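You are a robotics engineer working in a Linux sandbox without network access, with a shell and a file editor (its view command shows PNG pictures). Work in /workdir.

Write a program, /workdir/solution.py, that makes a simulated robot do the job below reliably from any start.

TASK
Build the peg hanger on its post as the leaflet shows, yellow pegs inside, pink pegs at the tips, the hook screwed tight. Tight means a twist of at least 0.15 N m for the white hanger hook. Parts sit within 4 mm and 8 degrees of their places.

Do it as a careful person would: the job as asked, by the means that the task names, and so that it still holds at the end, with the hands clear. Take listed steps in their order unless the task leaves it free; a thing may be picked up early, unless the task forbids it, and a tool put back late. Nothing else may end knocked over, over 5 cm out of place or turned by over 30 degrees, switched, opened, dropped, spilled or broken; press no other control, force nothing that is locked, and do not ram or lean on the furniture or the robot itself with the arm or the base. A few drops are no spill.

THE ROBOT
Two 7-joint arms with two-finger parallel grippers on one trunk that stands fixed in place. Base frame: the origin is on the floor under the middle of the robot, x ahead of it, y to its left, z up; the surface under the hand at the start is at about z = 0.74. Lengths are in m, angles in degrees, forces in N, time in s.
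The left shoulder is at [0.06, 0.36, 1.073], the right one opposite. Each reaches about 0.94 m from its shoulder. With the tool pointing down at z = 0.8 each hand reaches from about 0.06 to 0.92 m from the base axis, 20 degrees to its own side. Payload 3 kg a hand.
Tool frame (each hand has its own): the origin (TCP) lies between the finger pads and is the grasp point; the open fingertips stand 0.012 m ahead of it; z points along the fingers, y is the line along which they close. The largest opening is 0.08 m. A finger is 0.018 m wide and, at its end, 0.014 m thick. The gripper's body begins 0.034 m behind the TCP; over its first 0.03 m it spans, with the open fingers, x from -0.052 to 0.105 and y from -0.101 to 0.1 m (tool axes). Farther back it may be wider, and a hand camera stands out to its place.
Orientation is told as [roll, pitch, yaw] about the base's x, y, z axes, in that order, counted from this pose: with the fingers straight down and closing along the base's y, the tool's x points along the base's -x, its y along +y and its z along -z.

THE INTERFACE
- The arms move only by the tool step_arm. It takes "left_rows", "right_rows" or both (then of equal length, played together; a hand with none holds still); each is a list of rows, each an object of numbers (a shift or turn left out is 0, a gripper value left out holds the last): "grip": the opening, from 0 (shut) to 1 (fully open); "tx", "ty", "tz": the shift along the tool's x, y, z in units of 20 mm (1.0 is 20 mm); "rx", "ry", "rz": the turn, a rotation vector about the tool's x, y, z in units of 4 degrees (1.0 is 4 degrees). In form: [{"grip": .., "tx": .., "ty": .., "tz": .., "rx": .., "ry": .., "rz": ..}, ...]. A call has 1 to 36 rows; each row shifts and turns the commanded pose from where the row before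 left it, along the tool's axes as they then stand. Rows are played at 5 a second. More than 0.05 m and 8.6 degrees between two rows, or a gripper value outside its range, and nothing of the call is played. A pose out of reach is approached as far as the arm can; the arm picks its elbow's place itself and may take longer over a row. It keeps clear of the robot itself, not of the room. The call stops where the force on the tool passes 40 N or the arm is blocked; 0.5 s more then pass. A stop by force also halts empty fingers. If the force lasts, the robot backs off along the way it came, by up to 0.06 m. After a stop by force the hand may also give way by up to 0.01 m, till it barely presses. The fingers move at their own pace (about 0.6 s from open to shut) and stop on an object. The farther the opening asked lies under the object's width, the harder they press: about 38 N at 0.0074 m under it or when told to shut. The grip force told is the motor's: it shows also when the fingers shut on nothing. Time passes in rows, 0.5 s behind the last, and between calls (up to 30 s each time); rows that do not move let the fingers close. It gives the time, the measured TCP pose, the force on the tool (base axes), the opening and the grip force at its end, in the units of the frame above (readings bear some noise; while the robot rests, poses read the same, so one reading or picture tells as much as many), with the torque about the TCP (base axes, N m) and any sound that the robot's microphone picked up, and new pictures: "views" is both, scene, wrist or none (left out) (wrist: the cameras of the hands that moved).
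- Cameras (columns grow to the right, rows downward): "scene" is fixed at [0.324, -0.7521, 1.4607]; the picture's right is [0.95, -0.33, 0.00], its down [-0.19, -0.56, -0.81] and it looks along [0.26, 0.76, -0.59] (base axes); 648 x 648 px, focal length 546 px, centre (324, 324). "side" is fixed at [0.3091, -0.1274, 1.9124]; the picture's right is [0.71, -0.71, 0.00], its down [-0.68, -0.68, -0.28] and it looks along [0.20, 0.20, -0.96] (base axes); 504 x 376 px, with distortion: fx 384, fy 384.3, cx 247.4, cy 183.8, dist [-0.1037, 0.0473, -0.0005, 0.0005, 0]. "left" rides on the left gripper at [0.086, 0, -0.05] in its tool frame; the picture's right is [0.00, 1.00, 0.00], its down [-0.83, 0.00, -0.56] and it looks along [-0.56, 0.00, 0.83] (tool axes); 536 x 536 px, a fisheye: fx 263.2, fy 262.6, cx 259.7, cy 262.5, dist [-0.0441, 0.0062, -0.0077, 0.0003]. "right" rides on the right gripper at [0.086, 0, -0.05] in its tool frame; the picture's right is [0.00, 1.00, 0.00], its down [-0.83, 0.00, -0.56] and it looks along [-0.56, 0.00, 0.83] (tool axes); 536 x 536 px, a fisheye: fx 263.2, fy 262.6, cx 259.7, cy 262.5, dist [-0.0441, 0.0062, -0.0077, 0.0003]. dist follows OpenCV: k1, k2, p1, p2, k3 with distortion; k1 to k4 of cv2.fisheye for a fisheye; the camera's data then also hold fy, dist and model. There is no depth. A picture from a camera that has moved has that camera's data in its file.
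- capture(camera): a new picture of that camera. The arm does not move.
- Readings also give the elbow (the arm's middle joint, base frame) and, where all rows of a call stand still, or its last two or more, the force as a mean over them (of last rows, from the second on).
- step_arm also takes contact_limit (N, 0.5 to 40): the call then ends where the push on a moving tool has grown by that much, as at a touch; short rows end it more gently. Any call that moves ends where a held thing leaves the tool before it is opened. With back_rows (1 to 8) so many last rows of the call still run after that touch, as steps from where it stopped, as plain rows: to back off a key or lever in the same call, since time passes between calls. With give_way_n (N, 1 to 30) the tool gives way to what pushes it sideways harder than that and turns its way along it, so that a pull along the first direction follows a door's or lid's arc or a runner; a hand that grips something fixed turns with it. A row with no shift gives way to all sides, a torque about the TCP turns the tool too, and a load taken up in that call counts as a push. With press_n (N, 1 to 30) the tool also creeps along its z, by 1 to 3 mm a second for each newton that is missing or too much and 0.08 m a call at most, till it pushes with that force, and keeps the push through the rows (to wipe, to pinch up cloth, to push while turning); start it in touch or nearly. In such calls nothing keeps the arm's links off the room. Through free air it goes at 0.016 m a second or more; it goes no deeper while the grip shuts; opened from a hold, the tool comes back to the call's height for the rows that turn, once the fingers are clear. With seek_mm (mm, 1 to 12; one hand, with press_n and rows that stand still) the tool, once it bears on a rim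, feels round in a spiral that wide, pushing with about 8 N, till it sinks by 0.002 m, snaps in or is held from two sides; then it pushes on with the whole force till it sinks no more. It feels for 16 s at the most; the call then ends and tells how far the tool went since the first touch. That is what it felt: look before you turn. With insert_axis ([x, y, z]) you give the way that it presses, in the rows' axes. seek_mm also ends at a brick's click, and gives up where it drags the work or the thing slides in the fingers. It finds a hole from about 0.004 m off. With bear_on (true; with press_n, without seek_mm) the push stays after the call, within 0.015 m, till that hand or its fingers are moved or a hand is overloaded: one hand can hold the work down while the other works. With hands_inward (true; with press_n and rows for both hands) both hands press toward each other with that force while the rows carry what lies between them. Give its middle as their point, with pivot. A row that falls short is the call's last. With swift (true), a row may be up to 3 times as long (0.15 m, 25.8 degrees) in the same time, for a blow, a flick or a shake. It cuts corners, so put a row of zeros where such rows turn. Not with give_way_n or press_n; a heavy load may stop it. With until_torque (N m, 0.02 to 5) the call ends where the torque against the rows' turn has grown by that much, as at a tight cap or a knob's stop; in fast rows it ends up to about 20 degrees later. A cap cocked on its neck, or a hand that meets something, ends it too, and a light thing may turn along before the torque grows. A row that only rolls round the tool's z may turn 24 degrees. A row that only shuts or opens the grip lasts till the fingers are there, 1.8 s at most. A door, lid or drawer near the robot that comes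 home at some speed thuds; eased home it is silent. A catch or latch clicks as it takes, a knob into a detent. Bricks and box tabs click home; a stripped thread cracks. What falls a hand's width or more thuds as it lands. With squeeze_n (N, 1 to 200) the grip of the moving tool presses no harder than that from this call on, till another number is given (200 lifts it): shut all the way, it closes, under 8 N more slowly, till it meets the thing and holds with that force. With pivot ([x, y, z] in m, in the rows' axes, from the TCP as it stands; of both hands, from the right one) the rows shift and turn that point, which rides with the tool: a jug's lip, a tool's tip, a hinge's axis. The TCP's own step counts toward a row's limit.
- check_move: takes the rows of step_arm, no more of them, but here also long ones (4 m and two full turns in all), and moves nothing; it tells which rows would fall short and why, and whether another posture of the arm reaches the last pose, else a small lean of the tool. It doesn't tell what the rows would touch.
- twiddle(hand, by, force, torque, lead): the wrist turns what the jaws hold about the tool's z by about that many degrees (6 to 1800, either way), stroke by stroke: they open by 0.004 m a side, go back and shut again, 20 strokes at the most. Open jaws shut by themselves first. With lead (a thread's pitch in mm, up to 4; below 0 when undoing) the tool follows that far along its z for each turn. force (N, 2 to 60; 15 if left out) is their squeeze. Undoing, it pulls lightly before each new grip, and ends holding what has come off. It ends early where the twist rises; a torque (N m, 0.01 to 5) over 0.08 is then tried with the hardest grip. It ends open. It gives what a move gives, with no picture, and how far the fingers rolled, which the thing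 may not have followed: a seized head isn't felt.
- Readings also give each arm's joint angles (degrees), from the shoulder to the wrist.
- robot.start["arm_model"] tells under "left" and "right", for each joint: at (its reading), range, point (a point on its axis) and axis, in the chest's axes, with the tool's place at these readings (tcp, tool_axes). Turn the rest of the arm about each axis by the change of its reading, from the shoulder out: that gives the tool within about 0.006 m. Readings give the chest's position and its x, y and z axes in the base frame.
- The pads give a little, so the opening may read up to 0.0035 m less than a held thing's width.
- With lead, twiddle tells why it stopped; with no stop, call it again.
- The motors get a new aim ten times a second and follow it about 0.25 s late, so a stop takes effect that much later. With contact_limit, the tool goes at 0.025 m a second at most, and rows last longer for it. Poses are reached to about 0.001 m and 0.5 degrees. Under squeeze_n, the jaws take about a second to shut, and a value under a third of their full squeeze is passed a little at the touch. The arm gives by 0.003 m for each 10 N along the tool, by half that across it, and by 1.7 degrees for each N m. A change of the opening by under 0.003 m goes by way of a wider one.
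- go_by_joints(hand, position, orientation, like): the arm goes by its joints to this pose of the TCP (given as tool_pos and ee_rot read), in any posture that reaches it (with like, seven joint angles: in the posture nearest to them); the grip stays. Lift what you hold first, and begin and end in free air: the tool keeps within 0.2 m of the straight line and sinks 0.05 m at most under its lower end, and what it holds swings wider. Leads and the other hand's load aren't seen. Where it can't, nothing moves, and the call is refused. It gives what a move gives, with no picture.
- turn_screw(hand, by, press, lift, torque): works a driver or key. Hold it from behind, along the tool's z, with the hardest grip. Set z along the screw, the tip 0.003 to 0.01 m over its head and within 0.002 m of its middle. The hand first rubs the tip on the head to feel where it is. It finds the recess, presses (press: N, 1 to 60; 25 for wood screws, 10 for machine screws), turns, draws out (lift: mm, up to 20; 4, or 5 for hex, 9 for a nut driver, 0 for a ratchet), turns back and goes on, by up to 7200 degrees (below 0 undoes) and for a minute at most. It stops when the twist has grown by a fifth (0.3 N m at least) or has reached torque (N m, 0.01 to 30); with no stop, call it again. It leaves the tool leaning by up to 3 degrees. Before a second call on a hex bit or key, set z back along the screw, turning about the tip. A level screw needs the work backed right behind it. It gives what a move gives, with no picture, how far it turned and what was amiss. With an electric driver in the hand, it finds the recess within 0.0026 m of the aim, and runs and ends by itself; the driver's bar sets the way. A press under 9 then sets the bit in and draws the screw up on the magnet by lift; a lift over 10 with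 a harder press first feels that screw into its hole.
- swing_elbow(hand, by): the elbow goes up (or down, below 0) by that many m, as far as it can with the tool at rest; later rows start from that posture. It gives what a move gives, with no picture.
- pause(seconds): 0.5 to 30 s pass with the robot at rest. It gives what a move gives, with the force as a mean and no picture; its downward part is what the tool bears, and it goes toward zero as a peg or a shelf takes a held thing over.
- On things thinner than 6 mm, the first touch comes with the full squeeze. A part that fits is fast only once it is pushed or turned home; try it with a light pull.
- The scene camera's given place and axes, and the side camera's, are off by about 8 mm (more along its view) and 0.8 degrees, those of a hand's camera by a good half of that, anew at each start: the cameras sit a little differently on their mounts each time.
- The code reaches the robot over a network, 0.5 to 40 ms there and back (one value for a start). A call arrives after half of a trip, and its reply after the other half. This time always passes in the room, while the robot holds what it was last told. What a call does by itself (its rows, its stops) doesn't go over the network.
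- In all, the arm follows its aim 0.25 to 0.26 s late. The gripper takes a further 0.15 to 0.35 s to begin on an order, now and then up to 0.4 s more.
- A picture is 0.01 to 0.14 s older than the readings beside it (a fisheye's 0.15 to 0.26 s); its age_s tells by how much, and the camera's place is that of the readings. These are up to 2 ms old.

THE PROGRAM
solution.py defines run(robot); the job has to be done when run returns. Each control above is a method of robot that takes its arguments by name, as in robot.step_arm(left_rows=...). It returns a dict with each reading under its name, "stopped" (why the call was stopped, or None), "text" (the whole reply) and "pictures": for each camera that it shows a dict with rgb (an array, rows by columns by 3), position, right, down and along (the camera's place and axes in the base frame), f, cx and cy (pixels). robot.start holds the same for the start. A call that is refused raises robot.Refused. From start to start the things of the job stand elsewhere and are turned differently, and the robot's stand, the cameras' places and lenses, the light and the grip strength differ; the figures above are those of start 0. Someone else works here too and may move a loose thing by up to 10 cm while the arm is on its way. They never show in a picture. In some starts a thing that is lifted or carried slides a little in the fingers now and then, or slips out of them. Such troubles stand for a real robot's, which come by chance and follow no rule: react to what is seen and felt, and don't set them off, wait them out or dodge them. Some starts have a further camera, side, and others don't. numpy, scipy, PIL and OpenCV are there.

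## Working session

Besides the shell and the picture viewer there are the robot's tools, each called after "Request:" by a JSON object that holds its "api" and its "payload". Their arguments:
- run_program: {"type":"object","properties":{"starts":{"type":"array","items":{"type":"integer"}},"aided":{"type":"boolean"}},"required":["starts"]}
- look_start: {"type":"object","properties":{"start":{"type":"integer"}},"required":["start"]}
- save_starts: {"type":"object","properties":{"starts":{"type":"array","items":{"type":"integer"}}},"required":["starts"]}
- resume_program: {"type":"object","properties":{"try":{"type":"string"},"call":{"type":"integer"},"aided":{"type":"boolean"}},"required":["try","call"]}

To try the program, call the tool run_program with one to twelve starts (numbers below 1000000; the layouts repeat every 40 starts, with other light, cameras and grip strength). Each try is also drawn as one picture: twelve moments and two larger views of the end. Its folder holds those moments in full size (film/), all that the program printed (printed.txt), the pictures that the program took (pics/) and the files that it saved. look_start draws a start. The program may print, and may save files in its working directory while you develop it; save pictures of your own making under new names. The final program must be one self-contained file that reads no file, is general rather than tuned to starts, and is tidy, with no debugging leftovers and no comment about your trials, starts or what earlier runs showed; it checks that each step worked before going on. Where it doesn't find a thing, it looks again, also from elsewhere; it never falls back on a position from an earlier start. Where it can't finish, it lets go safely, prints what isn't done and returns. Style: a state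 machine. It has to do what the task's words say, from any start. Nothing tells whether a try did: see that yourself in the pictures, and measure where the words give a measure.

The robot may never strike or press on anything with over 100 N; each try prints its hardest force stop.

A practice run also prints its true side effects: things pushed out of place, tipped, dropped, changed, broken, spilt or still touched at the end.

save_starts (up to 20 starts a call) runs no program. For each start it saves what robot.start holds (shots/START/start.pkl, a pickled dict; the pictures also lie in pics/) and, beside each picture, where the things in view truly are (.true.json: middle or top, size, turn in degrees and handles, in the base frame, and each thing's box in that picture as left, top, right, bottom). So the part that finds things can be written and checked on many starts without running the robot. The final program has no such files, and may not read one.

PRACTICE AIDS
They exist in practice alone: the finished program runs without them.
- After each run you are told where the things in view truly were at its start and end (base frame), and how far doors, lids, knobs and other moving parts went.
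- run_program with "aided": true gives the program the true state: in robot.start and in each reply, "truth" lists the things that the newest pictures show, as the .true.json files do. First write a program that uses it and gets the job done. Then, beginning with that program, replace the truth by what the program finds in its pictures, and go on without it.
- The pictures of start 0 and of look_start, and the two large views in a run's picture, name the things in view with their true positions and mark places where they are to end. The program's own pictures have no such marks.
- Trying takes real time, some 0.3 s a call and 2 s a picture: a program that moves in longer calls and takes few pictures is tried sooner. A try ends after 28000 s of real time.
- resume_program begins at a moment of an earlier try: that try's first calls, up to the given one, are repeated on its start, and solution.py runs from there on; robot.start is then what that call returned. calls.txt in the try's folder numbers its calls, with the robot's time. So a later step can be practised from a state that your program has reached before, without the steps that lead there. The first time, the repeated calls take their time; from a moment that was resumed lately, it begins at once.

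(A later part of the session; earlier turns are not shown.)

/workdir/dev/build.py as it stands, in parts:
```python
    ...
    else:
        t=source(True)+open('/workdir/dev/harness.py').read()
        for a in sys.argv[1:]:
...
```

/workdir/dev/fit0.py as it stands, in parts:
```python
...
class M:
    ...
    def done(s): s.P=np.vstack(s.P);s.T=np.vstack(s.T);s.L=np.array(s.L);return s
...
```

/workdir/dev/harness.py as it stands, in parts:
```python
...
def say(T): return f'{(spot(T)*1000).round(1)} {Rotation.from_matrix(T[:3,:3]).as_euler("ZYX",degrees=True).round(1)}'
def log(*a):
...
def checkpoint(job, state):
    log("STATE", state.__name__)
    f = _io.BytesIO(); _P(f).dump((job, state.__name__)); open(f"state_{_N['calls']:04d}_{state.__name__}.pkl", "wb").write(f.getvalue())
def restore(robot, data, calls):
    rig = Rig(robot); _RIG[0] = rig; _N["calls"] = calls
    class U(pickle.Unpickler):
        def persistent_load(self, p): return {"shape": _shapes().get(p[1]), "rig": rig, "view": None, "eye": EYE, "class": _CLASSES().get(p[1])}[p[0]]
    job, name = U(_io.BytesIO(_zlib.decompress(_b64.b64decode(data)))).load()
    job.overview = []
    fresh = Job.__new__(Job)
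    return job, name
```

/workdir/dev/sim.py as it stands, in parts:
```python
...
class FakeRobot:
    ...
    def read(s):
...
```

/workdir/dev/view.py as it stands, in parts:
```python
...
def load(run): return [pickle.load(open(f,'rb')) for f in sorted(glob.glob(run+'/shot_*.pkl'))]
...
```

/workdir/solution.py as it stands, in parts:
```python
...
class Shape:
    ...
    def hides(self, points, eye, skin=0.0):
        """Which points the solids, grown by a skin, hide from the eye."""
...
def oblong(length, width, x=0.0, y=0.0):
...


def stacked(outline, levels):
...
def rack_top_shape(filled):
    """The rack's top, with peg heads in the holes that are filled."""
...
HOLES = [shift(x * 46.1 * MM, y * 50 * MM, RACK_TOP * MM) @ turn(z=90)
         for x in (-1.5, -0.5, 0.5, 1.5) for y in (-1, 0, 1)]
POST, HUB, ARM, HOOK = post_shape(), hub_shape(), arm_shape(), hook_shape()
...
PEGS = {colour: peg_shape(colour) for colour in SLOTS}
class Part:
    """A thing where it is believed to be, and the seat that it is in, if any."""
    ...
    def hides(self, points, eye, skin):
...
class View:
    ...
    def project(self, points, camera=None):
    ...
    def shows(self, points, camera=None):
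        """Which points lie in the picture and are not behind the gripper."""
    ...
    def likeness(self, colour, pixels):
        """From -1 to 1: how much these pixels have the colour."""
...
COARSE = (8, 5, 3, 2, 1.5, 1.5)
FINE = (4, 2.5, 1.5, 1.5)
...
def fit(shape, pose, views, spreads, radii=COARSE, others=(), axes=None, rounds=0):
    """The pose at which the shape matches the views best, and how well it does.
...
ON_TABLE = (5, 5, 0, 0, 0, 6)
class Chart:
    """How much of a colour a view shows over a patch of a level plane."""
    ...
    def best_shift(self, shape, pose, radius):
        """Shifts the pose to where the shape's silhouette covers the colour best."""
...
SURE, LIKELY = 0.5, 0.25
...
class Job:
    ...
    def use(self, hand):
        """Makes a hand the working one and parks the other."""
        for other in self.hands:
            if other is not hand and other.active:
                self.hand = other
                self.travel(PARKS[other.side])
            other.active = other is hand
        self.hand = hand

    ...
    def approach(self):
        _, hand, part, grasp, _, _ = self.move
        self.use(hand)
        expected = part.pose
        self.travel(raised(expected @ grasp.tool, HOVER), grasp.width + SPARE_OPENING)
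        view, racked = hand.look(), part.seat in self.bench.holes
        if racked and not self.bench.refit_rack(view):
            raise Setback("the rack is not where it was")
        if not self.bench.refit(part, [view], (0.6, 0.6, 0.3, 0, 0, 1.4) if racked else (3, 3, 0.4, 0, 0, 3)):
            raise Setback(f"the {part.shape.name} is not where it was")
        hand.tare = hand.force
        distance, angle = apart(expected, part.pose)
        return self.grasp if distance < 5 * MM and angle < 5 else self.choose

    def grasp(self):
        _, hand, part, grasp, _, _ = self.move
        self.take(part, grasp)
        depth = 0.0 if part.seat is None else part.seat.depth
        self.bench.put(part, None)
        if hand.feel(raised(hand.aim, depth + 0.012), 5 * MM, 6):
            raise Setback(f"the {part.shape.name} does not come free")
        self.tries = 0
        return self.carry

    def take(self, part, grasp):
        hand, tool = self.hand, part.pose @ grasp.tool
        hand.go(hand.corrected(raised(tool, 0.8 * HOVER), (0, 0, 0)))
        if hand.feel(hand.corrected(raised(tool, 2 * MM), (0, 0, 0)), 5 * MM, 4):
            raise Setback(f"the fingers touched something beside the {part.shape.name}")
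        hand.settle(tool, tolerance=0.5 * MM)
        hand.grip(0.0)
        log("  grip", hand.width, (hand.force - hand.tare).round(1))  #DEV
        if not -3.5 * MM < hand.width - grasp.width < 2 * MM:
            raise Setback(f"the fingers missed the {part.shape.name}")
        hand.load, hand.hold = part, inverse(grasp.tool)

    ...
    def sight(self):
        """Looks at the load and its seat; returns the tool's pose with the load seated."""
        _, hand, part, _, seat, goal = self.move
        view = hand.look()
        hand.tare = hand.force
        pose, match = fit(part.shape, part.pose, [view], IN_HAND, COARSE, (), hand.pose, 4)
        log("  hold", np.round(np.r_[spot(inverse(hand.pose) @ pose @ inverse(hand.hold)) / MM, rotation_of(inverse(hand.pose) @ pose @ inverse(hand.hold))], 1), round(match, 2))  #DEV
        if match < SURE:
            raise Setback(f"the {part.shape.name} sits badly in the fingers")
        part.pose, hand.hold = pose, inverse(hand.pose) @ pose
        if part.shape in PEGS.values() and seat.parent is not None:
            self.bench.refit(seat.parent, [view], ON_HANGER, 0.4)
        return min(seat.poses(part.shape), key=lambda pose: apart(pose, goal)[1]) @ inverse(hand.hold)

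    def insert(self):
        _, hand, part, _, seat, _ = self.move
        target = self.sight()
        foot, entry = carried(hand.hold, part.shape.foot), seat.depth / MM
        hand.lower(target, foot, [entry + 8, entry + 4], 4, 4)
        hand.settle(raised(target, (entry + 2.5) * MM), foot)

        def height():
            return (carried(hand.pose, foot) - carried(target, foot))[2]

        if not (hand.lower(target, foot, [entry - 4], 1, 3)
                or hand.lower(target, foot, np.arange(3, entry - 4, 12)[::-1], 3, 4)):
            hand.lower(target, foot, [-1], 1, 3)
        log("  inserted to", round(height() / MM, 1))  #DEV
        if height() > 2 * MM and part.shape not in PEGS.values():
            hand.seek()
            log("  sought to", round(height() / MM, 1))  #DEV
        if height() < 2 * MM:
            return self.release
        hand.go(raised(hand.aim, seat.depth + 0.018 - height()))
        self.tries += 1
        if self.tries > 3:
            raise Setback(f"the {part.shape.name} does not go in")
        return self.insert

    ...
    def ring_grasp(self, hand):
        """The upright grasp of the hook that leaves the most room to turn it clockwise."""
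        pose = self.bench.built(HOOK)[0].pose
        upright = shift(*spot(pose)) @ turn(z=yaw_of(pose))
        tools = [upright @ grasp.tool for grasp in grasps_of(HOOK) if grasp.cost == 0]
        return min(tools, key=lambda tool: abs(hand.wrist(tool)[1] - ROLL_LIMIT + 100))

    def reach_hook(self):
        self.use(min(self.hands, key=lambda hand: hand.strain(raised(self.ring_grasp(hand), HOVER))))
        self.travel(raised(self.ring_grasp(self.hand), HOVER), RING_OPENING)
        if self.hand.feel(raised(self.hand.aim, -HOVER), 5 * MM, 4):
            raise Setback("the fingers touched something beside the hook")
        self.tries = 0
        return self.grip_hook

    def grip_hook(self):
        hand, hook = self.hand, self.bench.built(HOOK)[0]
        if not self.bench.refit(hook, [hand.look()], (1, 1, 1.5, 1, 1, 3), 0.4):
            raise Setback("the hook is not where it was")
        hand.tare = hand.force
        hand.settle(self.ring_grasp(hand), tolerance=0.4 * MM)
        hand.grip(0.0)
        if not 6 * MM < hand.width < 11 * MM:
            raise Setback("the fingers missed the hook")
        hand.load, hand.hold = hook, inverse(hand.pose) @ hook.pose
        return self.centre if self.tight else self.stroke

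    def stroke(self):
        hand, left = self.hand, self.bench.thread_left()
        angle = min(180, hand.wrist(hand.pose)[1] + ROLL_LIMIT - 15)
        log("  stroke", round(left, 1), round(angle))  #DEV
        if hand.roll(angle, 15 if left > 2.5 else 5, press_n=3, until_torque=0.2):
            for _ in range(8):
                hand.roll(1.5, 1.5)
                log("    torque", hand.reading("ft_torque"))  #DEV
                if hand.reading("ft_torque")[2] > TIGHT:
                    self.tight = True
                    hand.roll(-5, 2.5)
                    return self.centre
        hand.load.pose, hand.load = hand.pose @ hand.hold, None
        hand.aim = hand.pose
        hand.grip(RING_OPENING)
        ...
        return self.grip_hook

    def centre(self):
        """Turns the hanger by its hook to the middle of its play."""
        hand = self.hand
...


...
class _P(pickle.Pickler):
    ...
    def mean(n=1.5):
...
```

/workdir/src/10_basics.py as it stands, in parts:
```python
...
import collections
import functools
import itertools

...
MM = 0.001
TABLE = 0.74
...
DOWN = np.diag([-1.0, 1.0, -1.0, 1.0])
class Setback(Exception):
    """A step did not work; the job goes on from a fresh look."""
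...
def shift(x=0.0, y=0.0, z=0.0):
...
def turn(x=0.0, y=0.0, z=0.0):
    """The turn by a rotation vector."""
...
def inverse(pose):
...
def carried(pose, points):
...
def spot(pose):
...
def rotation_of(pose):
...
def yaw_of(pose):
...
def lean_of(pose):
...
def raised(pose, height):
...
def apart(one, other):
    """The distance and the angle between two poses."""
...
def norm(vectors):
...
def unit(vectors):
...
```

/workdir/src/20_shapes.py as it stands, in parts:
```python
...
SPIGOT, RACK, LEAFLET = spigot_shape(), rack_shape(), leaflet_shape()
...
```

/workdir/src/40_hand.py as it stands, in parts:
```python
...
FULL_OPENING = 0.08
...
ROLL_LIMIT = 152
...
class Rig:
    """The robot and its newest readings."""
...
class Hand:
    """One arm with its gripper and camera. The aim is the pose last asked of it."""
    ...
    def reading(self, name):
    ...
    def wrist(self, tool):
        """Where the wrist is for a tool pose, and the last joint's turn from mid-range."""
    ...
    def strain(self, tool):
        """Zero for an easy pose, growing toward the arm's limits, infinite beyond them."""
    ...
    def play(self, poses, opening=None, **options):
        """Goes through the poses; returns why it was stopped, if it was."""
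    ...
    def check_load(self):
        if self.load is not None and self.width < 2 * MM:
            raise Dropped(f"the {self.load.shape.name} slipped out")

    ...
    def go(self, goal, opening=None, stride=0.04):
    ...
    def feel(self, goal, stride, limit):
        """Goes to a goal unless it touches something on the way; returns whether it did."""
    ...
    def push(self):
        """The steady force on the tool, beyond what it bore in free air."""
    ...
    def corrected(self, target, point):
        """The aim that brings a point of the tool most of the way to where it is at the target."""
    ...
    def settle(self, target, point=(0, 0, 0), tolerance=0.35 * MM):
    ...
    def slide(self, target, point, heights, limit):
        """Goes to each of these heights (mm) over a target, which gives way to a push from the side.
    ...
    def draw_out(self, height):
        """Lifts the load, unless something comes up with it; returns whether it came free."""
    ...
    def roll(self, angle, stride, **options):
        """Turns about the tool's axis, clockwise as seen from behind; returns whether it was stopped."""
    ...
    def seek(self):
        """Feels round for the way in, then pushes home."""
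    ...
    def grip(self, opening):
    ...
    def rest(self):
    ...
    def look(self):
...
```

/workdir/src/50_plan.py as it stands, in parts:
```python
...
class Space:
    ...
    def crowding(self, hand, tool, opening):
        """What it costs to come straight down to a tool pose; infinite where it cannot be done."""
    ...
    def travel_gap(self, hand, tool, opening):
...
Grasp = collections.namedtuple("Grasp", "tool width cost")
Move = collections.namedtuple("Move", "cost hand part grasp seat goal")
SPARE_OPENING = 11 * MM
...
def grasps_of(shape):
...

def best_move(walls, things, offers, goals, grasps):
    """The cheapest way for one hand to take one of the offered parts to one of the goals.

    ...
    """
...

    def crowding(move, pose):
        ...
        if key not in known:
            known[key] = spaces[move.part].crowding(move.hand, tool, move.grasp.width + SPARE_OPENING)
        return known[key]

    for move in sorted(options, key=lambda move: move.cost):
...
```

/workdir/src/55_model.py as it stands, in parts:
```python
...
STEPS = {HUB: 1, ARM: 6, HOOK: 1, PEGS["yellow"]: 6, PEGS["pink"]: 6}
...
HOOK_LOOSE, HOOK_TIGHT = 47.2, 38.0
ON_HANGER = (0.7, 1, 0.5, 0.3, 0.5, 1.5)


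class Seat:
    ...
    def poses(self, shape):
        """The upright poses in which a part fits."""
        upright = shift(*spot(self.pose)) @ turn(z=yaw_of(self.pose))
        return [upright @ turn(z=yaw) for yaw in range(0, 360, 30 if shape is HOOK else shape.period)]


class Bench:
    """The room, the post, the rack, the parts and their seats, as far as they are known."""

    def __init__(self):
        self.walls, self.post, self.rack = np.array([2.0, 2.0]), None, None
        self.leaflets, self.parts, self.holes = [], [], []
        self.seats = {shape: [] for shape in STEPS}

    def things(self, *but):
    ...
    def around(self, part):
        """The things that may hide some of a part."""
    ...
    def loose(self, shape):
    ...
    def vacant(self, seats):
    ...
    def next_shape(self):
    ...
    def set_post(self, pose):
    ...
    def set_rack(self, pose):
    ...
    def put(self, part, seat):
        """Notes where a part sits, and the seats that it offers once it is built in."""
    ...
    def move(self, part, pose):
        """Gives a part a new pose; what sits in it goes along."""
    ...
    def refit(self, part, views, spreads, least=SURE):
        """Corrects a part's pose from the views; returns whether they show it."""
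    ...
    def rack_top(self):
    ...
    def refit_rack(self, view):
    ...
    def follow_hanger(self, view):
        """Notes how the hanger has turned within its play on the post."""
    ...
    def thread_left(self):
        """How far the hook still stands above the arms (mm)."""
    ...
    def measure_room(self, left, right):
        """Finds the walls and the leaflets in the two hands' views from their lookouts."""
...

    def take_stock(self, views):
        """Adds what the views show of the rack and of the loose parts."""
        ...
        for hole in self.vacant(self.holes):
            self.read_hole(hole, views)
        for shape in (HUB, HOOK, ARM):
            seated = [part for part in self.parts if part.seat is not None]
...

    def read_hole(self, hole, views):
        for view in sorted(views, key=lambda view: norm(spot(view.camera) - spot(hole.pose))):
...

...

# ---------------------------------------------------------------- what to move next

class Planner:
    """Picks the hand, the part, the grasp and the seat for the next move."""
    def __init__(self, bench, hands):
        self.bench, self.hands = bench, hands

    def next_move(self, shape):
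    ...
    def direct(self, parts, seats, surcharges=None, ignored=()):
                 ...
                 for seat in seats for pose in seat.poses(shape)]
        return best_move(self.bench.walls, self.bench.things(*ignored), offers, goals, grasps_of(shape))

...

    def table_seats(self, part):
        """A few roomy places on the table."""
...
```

```bash
cd /workdir; python - <<'E'
def sub(f,a,b):
    t=open(f).read(); assert t.count(a)==1,(f,a,t.count(a)); open(f,'w').write(t.replace(a,b))
sub('src/40_hand.py','self.width < 2 * MM','self.width < 3 * MM')
f='src/55_model.py'
t=open(f).read()
a=t.index('    def take_stock(self, views):');b=t.index('\n\n# ---------------------------------------------------------------- what to move next')
t=t[:a]+'''    def missing(self):
        """How many parts of each shape are not accounted for."""
        counts = {shape: count - sum(part.shape is shape for part in self.parts) for shape, count in STEPS.items()}
        return {shape: count for shape, count in counts.items() if count > 0}

    def forget(self, part):
        """Strikes off a part that is not where it was thought to be, and what was thought to sit in it."""
        for other in [other for other in self.parts if other.seat is not None and other.seat.parent is part]:
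            self.forget(other)
        self.put(part, None)
        self.parts.remove(part)

    def take_stock(self, views):
        """Adds what the views show of the rack and of the parts that are missing."""
        low, high = (0.3, -0.5), np.minimum(self.walls - 0.02, 1.05)
        if self.rack is None:
            full = rack_top_shape((True,) * len(HOLES))
            found = [item for view in views for item in search(view, full, low, high, self.things())]
            if found:
                self.set_rack(max(found, key=first)[1])
        for hole in self.vacant(self.holes):
            self.read_hole(hole, views)
        for shape in self.missing():
            for seat in self.vacant(self.seats[shape]):
                self.read_seat(shape, seat, views[-1:])
        for shape, count in self.missing().items():
            if shape not in PEGS.values():
                found = [item for view in views for item in search(view, shape, low, high, self.things(), most=count)]
                self.admit(shape, found)

    def read_hole(self, hole, views):
        """Notes the peg that stands in a hole of the rack, by the colour of its head."""
        top = carried(hole.pose, stacked(np.r_[oblong(17, 11), oblong(17, 0), oblong(0, 11)], [9.6]) * MM)
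        for view in sorted(views, key=lambda view: norm(spot(view.camera) - spot(hole.pose))):
            hidden = any(arm.hides(top, spot(view.camera), 0.0).any() for arm in self.built(ARM))
            if view.shows(top).all() and not hidden:
                shares = {colour: view.likeness(colour, view.project(top)[None]).mean() for colour in PEGS}
                colour = max(shares, key=shares.get)
                if shares[colour] > -0.4 and PEGS[colour] in self.missing():
                    self.parts.append(Part(PEGS[colour], hole.pose, hole))
                return

    def read_seat(self, shape, seat, views):
        """Notes a part that is found to sit in its seat."""
        part = Part(shape, seat.pose)
        others = self.around(part)
        fits = [fit(shape, pose, views, SEATED, COARSE[1:], others) for pose in seat.poses(shape)[:6]]
        part.pose, match = max(fits, key=lambda item: item[1])
        log("  read seat", shape.name, round(match, 2))  #DEV
        if match > SURE + 0.1 and seat.holds(part) and shape in self.missing():
            self.parts.append(part)
            self.put(part, seat)

    def admit(self, shape, found):
        """Takes up the best of the finds that are neither known already nor known to be false."""
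        for merit, pose in sorted(found, key=lambda item: -item[0]):
            part = Part(shape, pose)
            known = any(norm(part.middle - other.middle) < 0.025 for other in self.parts if other.shape is shape)
            doubts = sum(norm(part.middle - ghost.middle) < 0.005 for ghost in self.ghosts if ghost.shape is shape)
            if merit > 0.36 + 0.1 * doubts and not known and shape in self.missing():
                log("  found", shape.name, say(pose), round(merit, 2))  #DEV
                self.parts.append(part)

    def find_rack(self, view):
        """Looks for the rack around its last place."""
        shape, middle = self.rack_top(), spot(self.rack.pose)
        others = [thing for thing in self.things(self.rack) if thing.seat not in self.holes]
        chart = Chart(view, shape.colour, middle[:2] - 0.3, middle[:2] + 0.3, TABLE, others)
        guesses = [chart.best_shift(shape, self.rack.pose @ turn(z=yaw), 0.13)[1] for yaw in range(-42, 43, 6)]
        pose, match = max((fit(shape, guess, [view], ON_TABLE, COARSE, others) for guess in guesses),
                          key=lambda item: item[1])
        log("  find rack", say(pose), round(match, 2))  #DEV
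        if match > SURE:
            self.move(self.rack, pose)
'''+t[b:]
open(f,'w').write(t)
sub(f,'''        return [upright @ turn(z=yaw) for yaw in range(0, 360, 30 if shape is HOOK else shape.period)]
''','''        return [upright @ turn(z=yaw) for yaw in range(0, 360, 30 if shape is HOOK else shape.period)]

    def holds(self, part):
        """Whether a part is all the way in."""
        relative = inverse(self.pose) @ part.pose
        return norm(spot(relative)[:2]) < 3 * MM and spot(relative)[2] < 3 * MM and lean_of(relative) < 6
''')
sub(f,'ON_HANGER = (0.7, 1, 0.5, 0.3, 0.5, 1.5)\n','ON_HANGER = (0.7, 1, 0.5, 0.3, 0.5, 1.5)\nSEATED = (1, 1, 1.5, 1, 2, 2)\n')
sub(f,'self.leaflets, self.parts, self.holes = [], [], []','self.leaflets, self.parts, self.holes, self.ghosts = [], [], [], []')
sub(f,'''        self.bench, self.hands = bench, hands
''','''        self.bench, self.hands, self.shunned = bench, hands, []
''')
sub(f,'offers, goals, grasps_of(shape))','offers, goals, grasps_of(shape), self.shunned)')
sub(f,'''    def table_seats(self, part):''','''    def way_out(self, hand):
        """A move that puts the hand's load down somewhere safe."""
        part, grasp = hand.load, Grasp(inverse(hand.hold), hand.width, 0.0)
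        stops = self.bench.vacant(self.bench.holes) if part.shape in PEGS.values() else self.table_seats(part)
        space, moves = self.bench.space(part), []
        for stop in stops:
            for goal in stop.poses(part.shape):
                tool = goal @ grasp.tool
                cost = space.crowding(hand, tool, hand.width + SPARE_OPENING) + 5 * norm(spot(tool) - spot(hand.pose))
                moves.append(Move(cost + hand.strain(tool) + shunning(tool, self.shunned), hand, part, grasp, stop, goal))
        return min((move for move in moves if move.cost < np.inf), key=first, default=None)

    def table_seats(self, part):''')
f='src/50_plan.py'
sub(f,'''def best_move(walls, things, offers, goals, grasps):''','''def shunning(tool, shunned):
    """The surcharge for a tool pose that is like those at which something went wrong."""
    return sum(2.0 for other in shunned if norm(spot(tool) - spot(other)) < 0.012 and apart(tool, other)[1] < 16)


def best_move(walls, things, offers, goals, grasps, shunned):''')
sub(f,'''move.grasp.width + SPARE_OPENING)
        return known[key]''','''move.grasp.width + SPARE_OPENING)
            known[key] += shunning(tool, shunned)
        return known[key]''')
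E
cat > src/60_job.py <<'E'


# ---------------------------------------------------------------- the job

PARKS = {"left": shift(0.30, 0.36, 1.15) @ DOWN, "right": shift(0.30, -0.40, 1.15) @ DOWN}
LOOKOUTS = ((0.5, 0.28, 1.12), (0.66, 0.28, 1.1), (0.5, -0.2, 1.12), (0.66, -0.2, 1.1))
CORNERS = ((0.5, 0.35), (0.8, 0.35), (0.5, 0.05), (0.8, 0.05), (0.5, -0.25), (0.8, -0.25))
HEADINGS = (0, 80, -80)
HOVER = 0.045
TIGHT = 0.35
RING_OPENING = 0.07
IN_HAND = (0.7, 0.4, 2.5, 0.7, 2, 1.5)
SLID = (3, 0.4, 5, 0.7, 8, 2)
PATIENCE = 12


class Job:
    """Each state is a method that returns the next state; a setback leads to recover."""

    def __init__(self, robot):
        self.rig, self.bench = Rig(robot), Bench()
        self.hands = [Hand(self.rig, side) for side in PARKS]
        self.hand, self.planner = self.hands[0], Planner(self.bench, self.hands)
        self.views, self.vantages, self.uncalibrated = [], [], self.hands[::-1]
        self.move, self.tight, self.tries = None, False, 0
        self.setbacks, self.progress = 0, 0

    def run(self, state):
        while state is not None:
            checkpoint(self, state)  #DEV
            try:
                state = state()
            except Setback as setback:
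                print(f"Setback: {setback}.")
                log("SETBACK", state.__name__, setback)  #DEV
                self.setbacks += 1
                state = self.recover if self.setbacks <= PATIENCE else self.give_up

    # ------------------------------------------------------------ getting about

    def use(self, hand):
        """Makes a hand the working one and parks the other."""
        for other in self.hands:
            if other is not hand and other.active:
                self.hand = other
                self.travel(PARKS[other.side])
            other.active = other is hand
        self.hand = hand

    def travel(self, goal, opening=None):
        self.hand.travel(self.bench.space(self.hand.load), goal, opening)

    def look_at(self, place, height, heading=0, tilt=0):
        """A view from as nearly over a place as the hand can get."""
        hand, space = self.hand, self.bench.space()
        ray = unit(np.subtract(place[:2], hand.shoulder[:2]))
        attitude = turn(z=np.degrees(np.arctan2(ray[1], ray[0])) + hand.sign * heading) @ DOWN @ turn(y=tilt)
        for back in np.arange(0.04, 0.4, 0.01):
            tool = shift(*place[:2] - back * ray, height + max(0.0, back - 0.2)) @ attitude
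            if hand.strain(tool) < np.inf and space.travel_gap(hand, tool, hand.width) > 0.015:
                self.travel(tool)
                return hand.look()
        raise Setback("there is no room to look from")

    def lose(self, part, why):
        """Strikes a part off, to be looked for around its last place."""
        self.bench.forget(part)
        self.views, self.vantages = [], [(part.middle, heading) for heading in HEADINGS]
        return Setback(f"the {part.shape.name} {why}")

    # ------------------------------------------------------------ finding things

    def survey(self):
        """Finds the walls, the leaflets and the post."""
        self.views = []
        for x, y, z in LOOKOUTS:
            self.use(self.hands[y < 0])
            self.travel(shift(x, y, z + 0.01 * self.setbacks) @ DOWN, FULL_OPENING)
            self.views.append(self.hand.look())
        self.bench.measure_room(self.views[:2], self.views[2:])
        found = [item for view in self.views for item in search(view, POST, (0.4, -0.3), (0.95, 0.45))]
        if not found:
            raise Setback("the post is not in sight")
        self.bench.set_post(max(found, key=first)[1])
        return self.calibrate

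    def calibrate(self):
        """Learns how a hand's camera sits, from views of the post."""
        post = self.bench.post
        self.use(self.uncalibrated[0])
        views = [self.look_at(spot(post.pose), *stance)
                 for stance in ((0.96, 80), (0.92, 0, 15), (0.97, 0, -15), (0.93, -80), (0.94, -170))]
        pose, match = calibrate(self.hand, post.pose, views)
        if match < SURE - 0.1:
            self.bench.post = None
            raise Setback("the views of the post do not agree")
        post.pose = max((pose, pose @ turn(z=90)), key=lambda pose: fit(SPIGOT, pose, views, [0.3] * 6, FINE)[1])
        del self.uncalibrated[0]
        if self.uncalibrated:
            return self.calibrate
        self.bench.take_stock(self.views)
        self.views, self.vantages = [], [(corner, 0) for corner in CORNERS]
        return self.search

    def search(self):
        """Looks for missing parts from one vantage after another."""
        if not (self.bench.missing() and self.vantages):
            return self.choose
        place, heading = self.vantages.pop(0)
        if place[1] * self.hand.sign < -0.2:
            self.use(self.hands[place[1] < 0])
        self.views = self.views[-2:] + [self.look_at(np.array(place), 1.0, heading)]
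        self.bench.take_stock(self.views[-1:])
        return self.search

    def search_rack(self):
        self.bench.find_rack(self.look_at(self.bench.rack.middle, 1.05))
        return self.choose

    # ------------------------------------------------------------ moving a part

    def choose(self):
        shape, self.move = self.bench.next_shape(), None
        if self.bench.built(HOOK) and not self.tight:
            return self.reach_hook
        if shape is None:
            return self.inspect
        if not self.bench.loose(shape):
            self.vantages = [(corner, heading) for corner in CORNERS for heading in HEADINGS]
            self.setbacks += PATIENCE // 3
            raise Setback(f"no {shape.name} is in sight")
        self.move = self.planner.next_move(shape)
        if self.move is None:
            self.setbacks += PATIENCE
            raise Setback(f"there is no way to bring a {shape.name}")
        log("move", self.move.hand.side, self.move.part.shape.name, say(self.move.part.pose), "->", say(self.move.goal), "cost", round(self.move.cost, 1), "grasp", say(self.move.grasp.tool))  #DEV
        return self.approach

    def approach(self):
        """Hovers over the part and sees whether it lies where it was seen."""
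        _, hand, part, grasp, _, _ = self.move
        self.use(hand)
        expected = part.pose
        self.travel(raised(expected @ grasp.tool, HOVER), grasp.width + SPARE_OPENING)
        view, racked = hand.look(), part.seat in self.bench.holes
        if racked and not self.bench.refit_rack(view):
            self.setbacks += 1
            return self.search_rack if self.setbacks <= PATIENCE else self.give_up
        if not self.bench.refit(part, [view], (0.6, 0.6, 0.3, 0, 0, 1.4) if racked else (3, 3, 0.4, 0, 0, 3)):
            self.bench.ghosts.append(part)
            raise self.lose(part, "is not where it was")
        distance, angle = apart(expected, part.pose)
        return self.grasp if distance < 5 * MM and angle < 5 else self.choose

    def grasp(self):
        _, hand, part, grasp, _, _ = self.move
        self.take(part, grasp)
        seat, depth = part.seat, 0.0 if part.seat is None else part.seat.depth
        if seat is None or seat in self.bench.holes:
            free = not hand.feel(raised(hand.aim, depth + 0.012), 5 * MM, 6)
        else:
            free = hand.draw_out(depth + 0.012)
        if not free:
            hand.slide(part.pose @ grasp.tool, (0, 0, 0), [1], 4)
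            self.let_go(grasp.width + SPARE_OPENING)
            raise Setback(f"the {part.shape.name} does not come free")
        self.bench.put(part, None)
        return self.carry

    def take(self, part, grasp):
        hand, tool = self.hand, part.pose @ grasp.tool
        hand.go(hand.corrected(raised(tool, 0.8 * HOVER), (0, 0, 0)))
        if hand.feel(hand.corrected(raised(tool, 2 * MM), (0, 0, 0)), 5 * MM, 4):
            raise Setback(f"the fingers touched something beside the {part.shape.name}")
        hand.settle(tool, tolerance=0.5 * MM)
        hand.grip(0.0)
        log("  grip", hand.width, (hand.force - hand.tare).round(1))  #DEV
        if not -3.5 * MM < hand.width - grasp.width < 2 * MM:
            hand.grip(grasp.width + SPARE_OPENING)
            raise Setback(f"the fingers missed the {part.shape.name}")
        hand.load, hand.hold = part, inverse(grasp.tool)

    def carry(self):
        _, hand, _, _, seat, goal = self.move
        self.travel(raised(goal @ inverse(hand.hold), seat.depth + 0.018))
        self.tries = 0
        return self.insert

    def sight(self):
        """Looks at the load and its seat; returns the tool's pose with the load seated."""
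        _, hand, part, _, seat, goal = self.move
        view = hand.look()
        pose, match = fit(part.shape, part.pose, [view], IN_HAND, COARSE, (), hand.pose, 4)
        if match < SURE + 0.1:
            pose, match = max((pose, match), fit(part.shape, part.pose, [view], SLID, COARSE, (), hand.pose, 5),
                              key=lambda item: item[1])
        log("  hold", np.round(np.r_[spot(inverse(hand.pose) @ pose @ inverse(hand.hold)) / MM, rotation_of(inverse(hand.pose) @ pose @ inverse(hand.hold))], 1), round(match, 2))  #DEV
        if match < SURE - 0.1:
            raise Setback(f"the {part.shape.name} sits badly in the fingers")
        part.pose, hand.hold = pose, inverse(hand.pose) @ pose
        if seat in self.bench.holes:
            self.bench.refit_rack(view)
        elif part.shape in PEGS.values():
            self.bench.refit(seat.parent, [view], ON_HANGER, 0.4)
        return min(seat.poses(part.shape), key=lambda pose: apart(pose, goal)[1]) @ inverse(hand.hold)

    def insert(self):
        _, hand, part, _, seat, _ = self.move
        target, entry = self.sight(), seat.depth / MM
        foot = carried(hand.hold, part.shape.foot)

        def height():
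            return (carried(hand.pose, foot) - carried(target, foot))[2] / MM

        if not hand.slide(target, foot, [entry + 8], 4):
            hand.settle(raised(target, (entry + 2.5) * MM), foot)
            if part.shape in PEGS.values():
                if not hand.slide(target, foot, [entry - 5], 3) and hand.push()[2] < 0.7:
                    hand.slide(target, foot, [*np.arange(entry - 15, 6, -10), 1.5], 3)
            else:
                hand.slide(target, foot, [entry - 5, 3, -1] if entry > 8 else [-1], 3)
                log("  lowered to", round(height(), 1))  #DEV
                if height() > 2 and seat.parent is not None:
                    hand.seek()
        log("  inserted to", round(height(), 1))  #DEV
        if height() < max(2.0 + 3 * (seat.parent is None), entry - 12 if part.shape in PEGS.values() else 0):
            return self.release
        hand.go(raised(hand.aim, (entry + 18 - height()) * MM), stride=4 * MM)
        self.tries += 1
        if self.tries > 3:
            raise Setback(f"the {part.shape.name} does not go in")
        return self.insert

    def let_go(self, opening):
        hand = self.hand
        hand.load.pose, hand.load = hand.pose @ hand.hold, None
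        hand.grip(opening)
        hand.go(raised(hand.aim, HOVER), stride=0.015)

    def release(self):
        """Lets go and sees whether the part has stayed in its seat."""
        _, hand, part, grasp, seat, _ = self.move
        self.let_go(grasp.width + SPARE_OPENING)
        part.pose = raised(part.pose, (spot(seat.pose) - spot(part.pose))[2])
        view = hand.look()
        if part.shape is ARM and seat.parent is not None:
            self.bench.refit(seat.parent, [view], (0.3, 0.3, 0.3, 0.2, 0.2, 1.5))
        if self.tight:
            self.bench.follow_hanger(view)
        seen = self.bench.refit(part, [view], SEATED, 0.4)
        log("  seated", say(inverse(seat.pose) @ part.pose))  #DEV
        if not seen or (seat.parent is not None and not seat.holds(part)):
            raise self.lose(part, "is not in its seat")
        self.bench.put(part, seat if seat.parent is not None else None)
        built = sum(len(self.bench.built(shape)) for shape in STEPS)
        if built > self.progress:
            self.progress, self.setbacks = built, 0
        return self.choose

    # ------------------------------------------------------------ screwing the hook

    def ring_grasp(self, hand):
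        """The upright grasp of the hook that leaves the most room to turn it clockwise."""
        pose = self.bench.built(HOOK)[0].pose
        upright = shift(*spot(pose)) @ turn(z=yaw_of(pose))
        tools = [upright @ grasp.tool for grasp in grasps_of(HOOK) if grasp.cost == 0]
        return min(tools, key=lambda tool: abs(hand.wrist(tool)[1] - ROLL_LIMIT + 100))

    def reach_hook(self):
        self.use(min(self.hands, key=lambda hand: hand.strain(raised(self.ring_grasp(hand), HOVER))))
        self.travel(raised(self.ring_grasp(self.hand), HOVER), RING_OPENING)
        self.hand.rest()
        self.hand.tare = self.hand.force
        if self.hand.feel(raised(self.hand.aim, -HOVER), 5 * MM, 4):
            raise Setback("the fingers touched something beside the hook")
        self.tries = 0
        return self.grip_hook

    def grip_hook(self):
        hand, hook = self.hand, self.bench.built(HOOK)[0]
        if not self.bench.refit(hook, [hand.look()], (1, 1, 1.5, 1, 1, 3), 0.4):
            raise self.lose(hook, "is not where it was") if not self.tight else Setback("the hook is not seen well")
        hand.settle(self.ring_grasp(hand), tolerance=0.4 * MM)
        hand.grip(0.0)
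        if not 6 * MM < hand.width < 11 * MM:
            hand.grip(RING_OPENING)
            raise Setback("the fingers missed the hook")
        hand.load, hand.hold = hook, inverse(hand.pose) @ hook.pose
        return self.centre if self.tight else self.stroke

    def stroke(self):
        """Turns the hook as far as the wrist goes, or until it is tight."""
        hand, left = self.hand, self.bench.thread_left()
        angle = min(180, hand.wrist(hand.pose)[1] + ROLL_LIMIT - 15)
        self.tries += 1
        log("  stroke", round(left, 1), round(angle))  #DEV
        if self.tries > 14:
            raise Setback("the hook does not screw down")
        if hand.roll(angle, 15 if left > 2.5 else 5, press_n=3, until_torque=0.2):
            if left > 4:
                hand.roll(-min(90, ROLL_LIMIT - hand.wrist(hand.pose)[1]), 10, press_n=2)
                raise Setback("the hook binds on its thread")
            for _ in range(8):
                hand.roll(1.5, 1.5)
                log("    torque", hand.reading("ft_torque"))  #DEV
                if hand.reading("ft_torque")[2] > TIGHT:
                    self.tight = True
                    hand.roll(-5, 2.5)
                    return self.centre
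        hand.load.pose, hand.load = hand.pose @ hand.hold, None
        hand.aim = hand.pose
        hand.grip(RING_OPENING)
        hand.roll(hand.wrist(hand.aim)[1] - hand.wrist(self.ring_grasp(hand))[1], 23)
        return self.grip_hook

    def centre(self):
        """Turns the hanger by its hook to the middle of its play."""
        hand = self.hand
        for _ in range(4):
            view = hand.look()
            hook = hand.load.pose
            twist = self.bench.twist(self.bench.follow_hanger(view))
            hand.load.pose = hook
            if abs(twist) < 0.4:
                break
            hand.roll(twist, 2)
        self.let_go(RING_OPENING)
        return self.choose

    # ------------------------------------------------------------ ending

    def inspect(self):
        """Looks the hanger over: every peg in its slot, and the arms over their places."""
        views = [self.look_at(spot(self.bench.post.pose), 1.03, heading) for heading in (60, -100)]
        twist = self.bench.twist(self.bench.follow_hanger(views[0]) + self.bench.follow_hanger(views[1]))
        for peg in [part for shape in PEGS.values() for part in self.bench.built(shape)]:
            if not self.bench.shows_peg(peg.seat, views) is peg.shape:
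                raise self.lose(peg, "has left its slot")
        if abs(twist) > 0.8 and self.setbacks < PATIENCE:
            self.setbacks += PATIENCE // 3
            return self.reach_hook
        self.park()
        print("The hanger is built.")
        return None

    def park(self):
        for hand in self.hands:
            self.hand = hand
            with contextlib.suppress(Setback):
                if hand.active:
                    self.travel(PARKS[hand.side])

    def recover(self):
        """Gets the hand free and empty, and takes the job up again."""
        hand, move, self.move = self.hand, self.move, None
        hand.aim = hand.pose
        if hand.load is not None and hand.width < 3 * MM:
            hand.load.pose, part, hand.load = hand.pose @ hand.hold, hand.load, None
            print(f"Looking for {self.lose(part, 'that fell')}.")
        elif move is not None and move.part in self.bench.parts:
            self.planner.shunned.append((move.goal if hand.load else move.part.pose) @ move.grasp.tool)
        if hand.load is not None and hand.load.seat is not None:
            self.let_go(RING_OPENING)
        self.rise()
        if hand.load is not None:
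            self.move = self.planner.way_out(hand)
            return self.carry if self.move else self.give_up
        if self.bench.post is None:
            return self.survey
        return self.calibrate if self.uncalibrated else self.search

    def rise(self):
        """Backs straight up out of a tight spot."""
        hand = self.hand
        space = self.bench.space(hand.load)
        for _ in range(4):
            above = raised(hand.aim, 0.015)
            if space.travel_gap(hand, hand.aim, hand.width) > 0.012 or hand.feel(above, 5 * MM, 6):
                break

    def give_up(self):
        """Sets down what is held, takes the hands away and tells what is not done."""
        hand = self.hand
        hand.aim = hand.pose
        with contextlib.suppress(Setback):
            if hand.load is not None:
                hand.feel(raised(hand.aim, TABLE - spot(hand.aim)[2]), 5 * MM, 3)
                self.let_go(min(hand.width + SPARE_OPENING, FULL_OPENING))
            self.rise()
        self.park()
        undone = [f"{count - len(self.bench.built(shape))} x {shape.name} not placed"
                  for shape, count in STEPS.items() if len(self.bench.built(shape)) < count]
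        print("Not done:", ", ".join(undone + ["hook not screwed tight"] * (not self.tight)) or "the last check")
        return None


def run(robot):
    job = Job(robot)
    job.run(job.survey)
E
python - <<'E'
def sub(f,a,b):
    t=open(f).read(); assert t.count(a)==1,(f,a,t.count(a)); open(f,'w').write(t.replace(a,b))
sub('src/10_basics.py','import functools\n','import contextlib\nimport functools\n')
f='src/55_model.py'
t=open(f).read()
a=t.index('    def read_hole(self, hole, views):');b=t.index('    def read_seat(')
t=t[:a]+'''    def shows_peg(self, seat, views):
        """The kind of peg whose head the views show over a hole or a slot, if any."""
        top = carried(seat.pose, stacked(np.r_[oblong(17, 11), oblong(17, 0), oblong(0, 11)], [9.6]) * MM)
        blinds = self.built(HOOK) + self.built(ARM)
        for view in sorted(views, key=lambda view: norm(spot(view.camera) - spot(seat.pose))):
            if view.shows(top).all() and not any(part.hides(top, spot(view.camera), 0.0).any() for part in blinds):
                shares = {colour: view.likeness(colour, view.project(top)[None]).mean() for colour in PEGS}
                colour = max(shares, key=shares.get)
                return PEGS[colour] if shares[colour] > -0.4 else None
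        return None

'''+t[b:]
open(f,'w').write(t)
sub(f,'''            self.read_hole(hole, views)
''','''            shape = self.shows_peg(hole, views)
            if shape in self.missing():
                self.parts.append(Part(shape, hole.pose, hole))
''')
sub('src/60_job.py','if not self.bench.shows_peg(peg.seat, views) is peg.shape:','if self.bench.shows_peg(peg.seat, views) is not peg.shape:')
sub('dev/harness.py','''    job.overview = []
    fresh = Job.__new__(Job)
''','''    job.views = []
    for o, d in ((job, dict(vantages=[], uncalibrated=[], setbacks=0, progress=0)), (job.bench, dict(ghosts=[])), (job.planner, dict(shunned=[]))):
        for k, v in d.items(): o.__dict__.setdefault(k, v)
''')
E
python dev/build.py dev; python -c "import solution"; python -m pyflakes solution.py 2>/dev/null | head
```

```text
1899 lines
```

```bash
cd /workdir; sed -i 's|    log("STATE", state.__name__)|    log("STATE", state.__name__, _time.strftime("%H:%M:%S"))|' dev/harness.py; python dev/build.py dev; nohup sh -c 'for i in $(seq 1 200); do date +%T; ps -eo pcpu,rss,args --sort=-pcpu | head -8 | cut -c1-120; sleep 60; done' > /tmp/mon.txt 2>&1 &
```

```text
1899 lines
```

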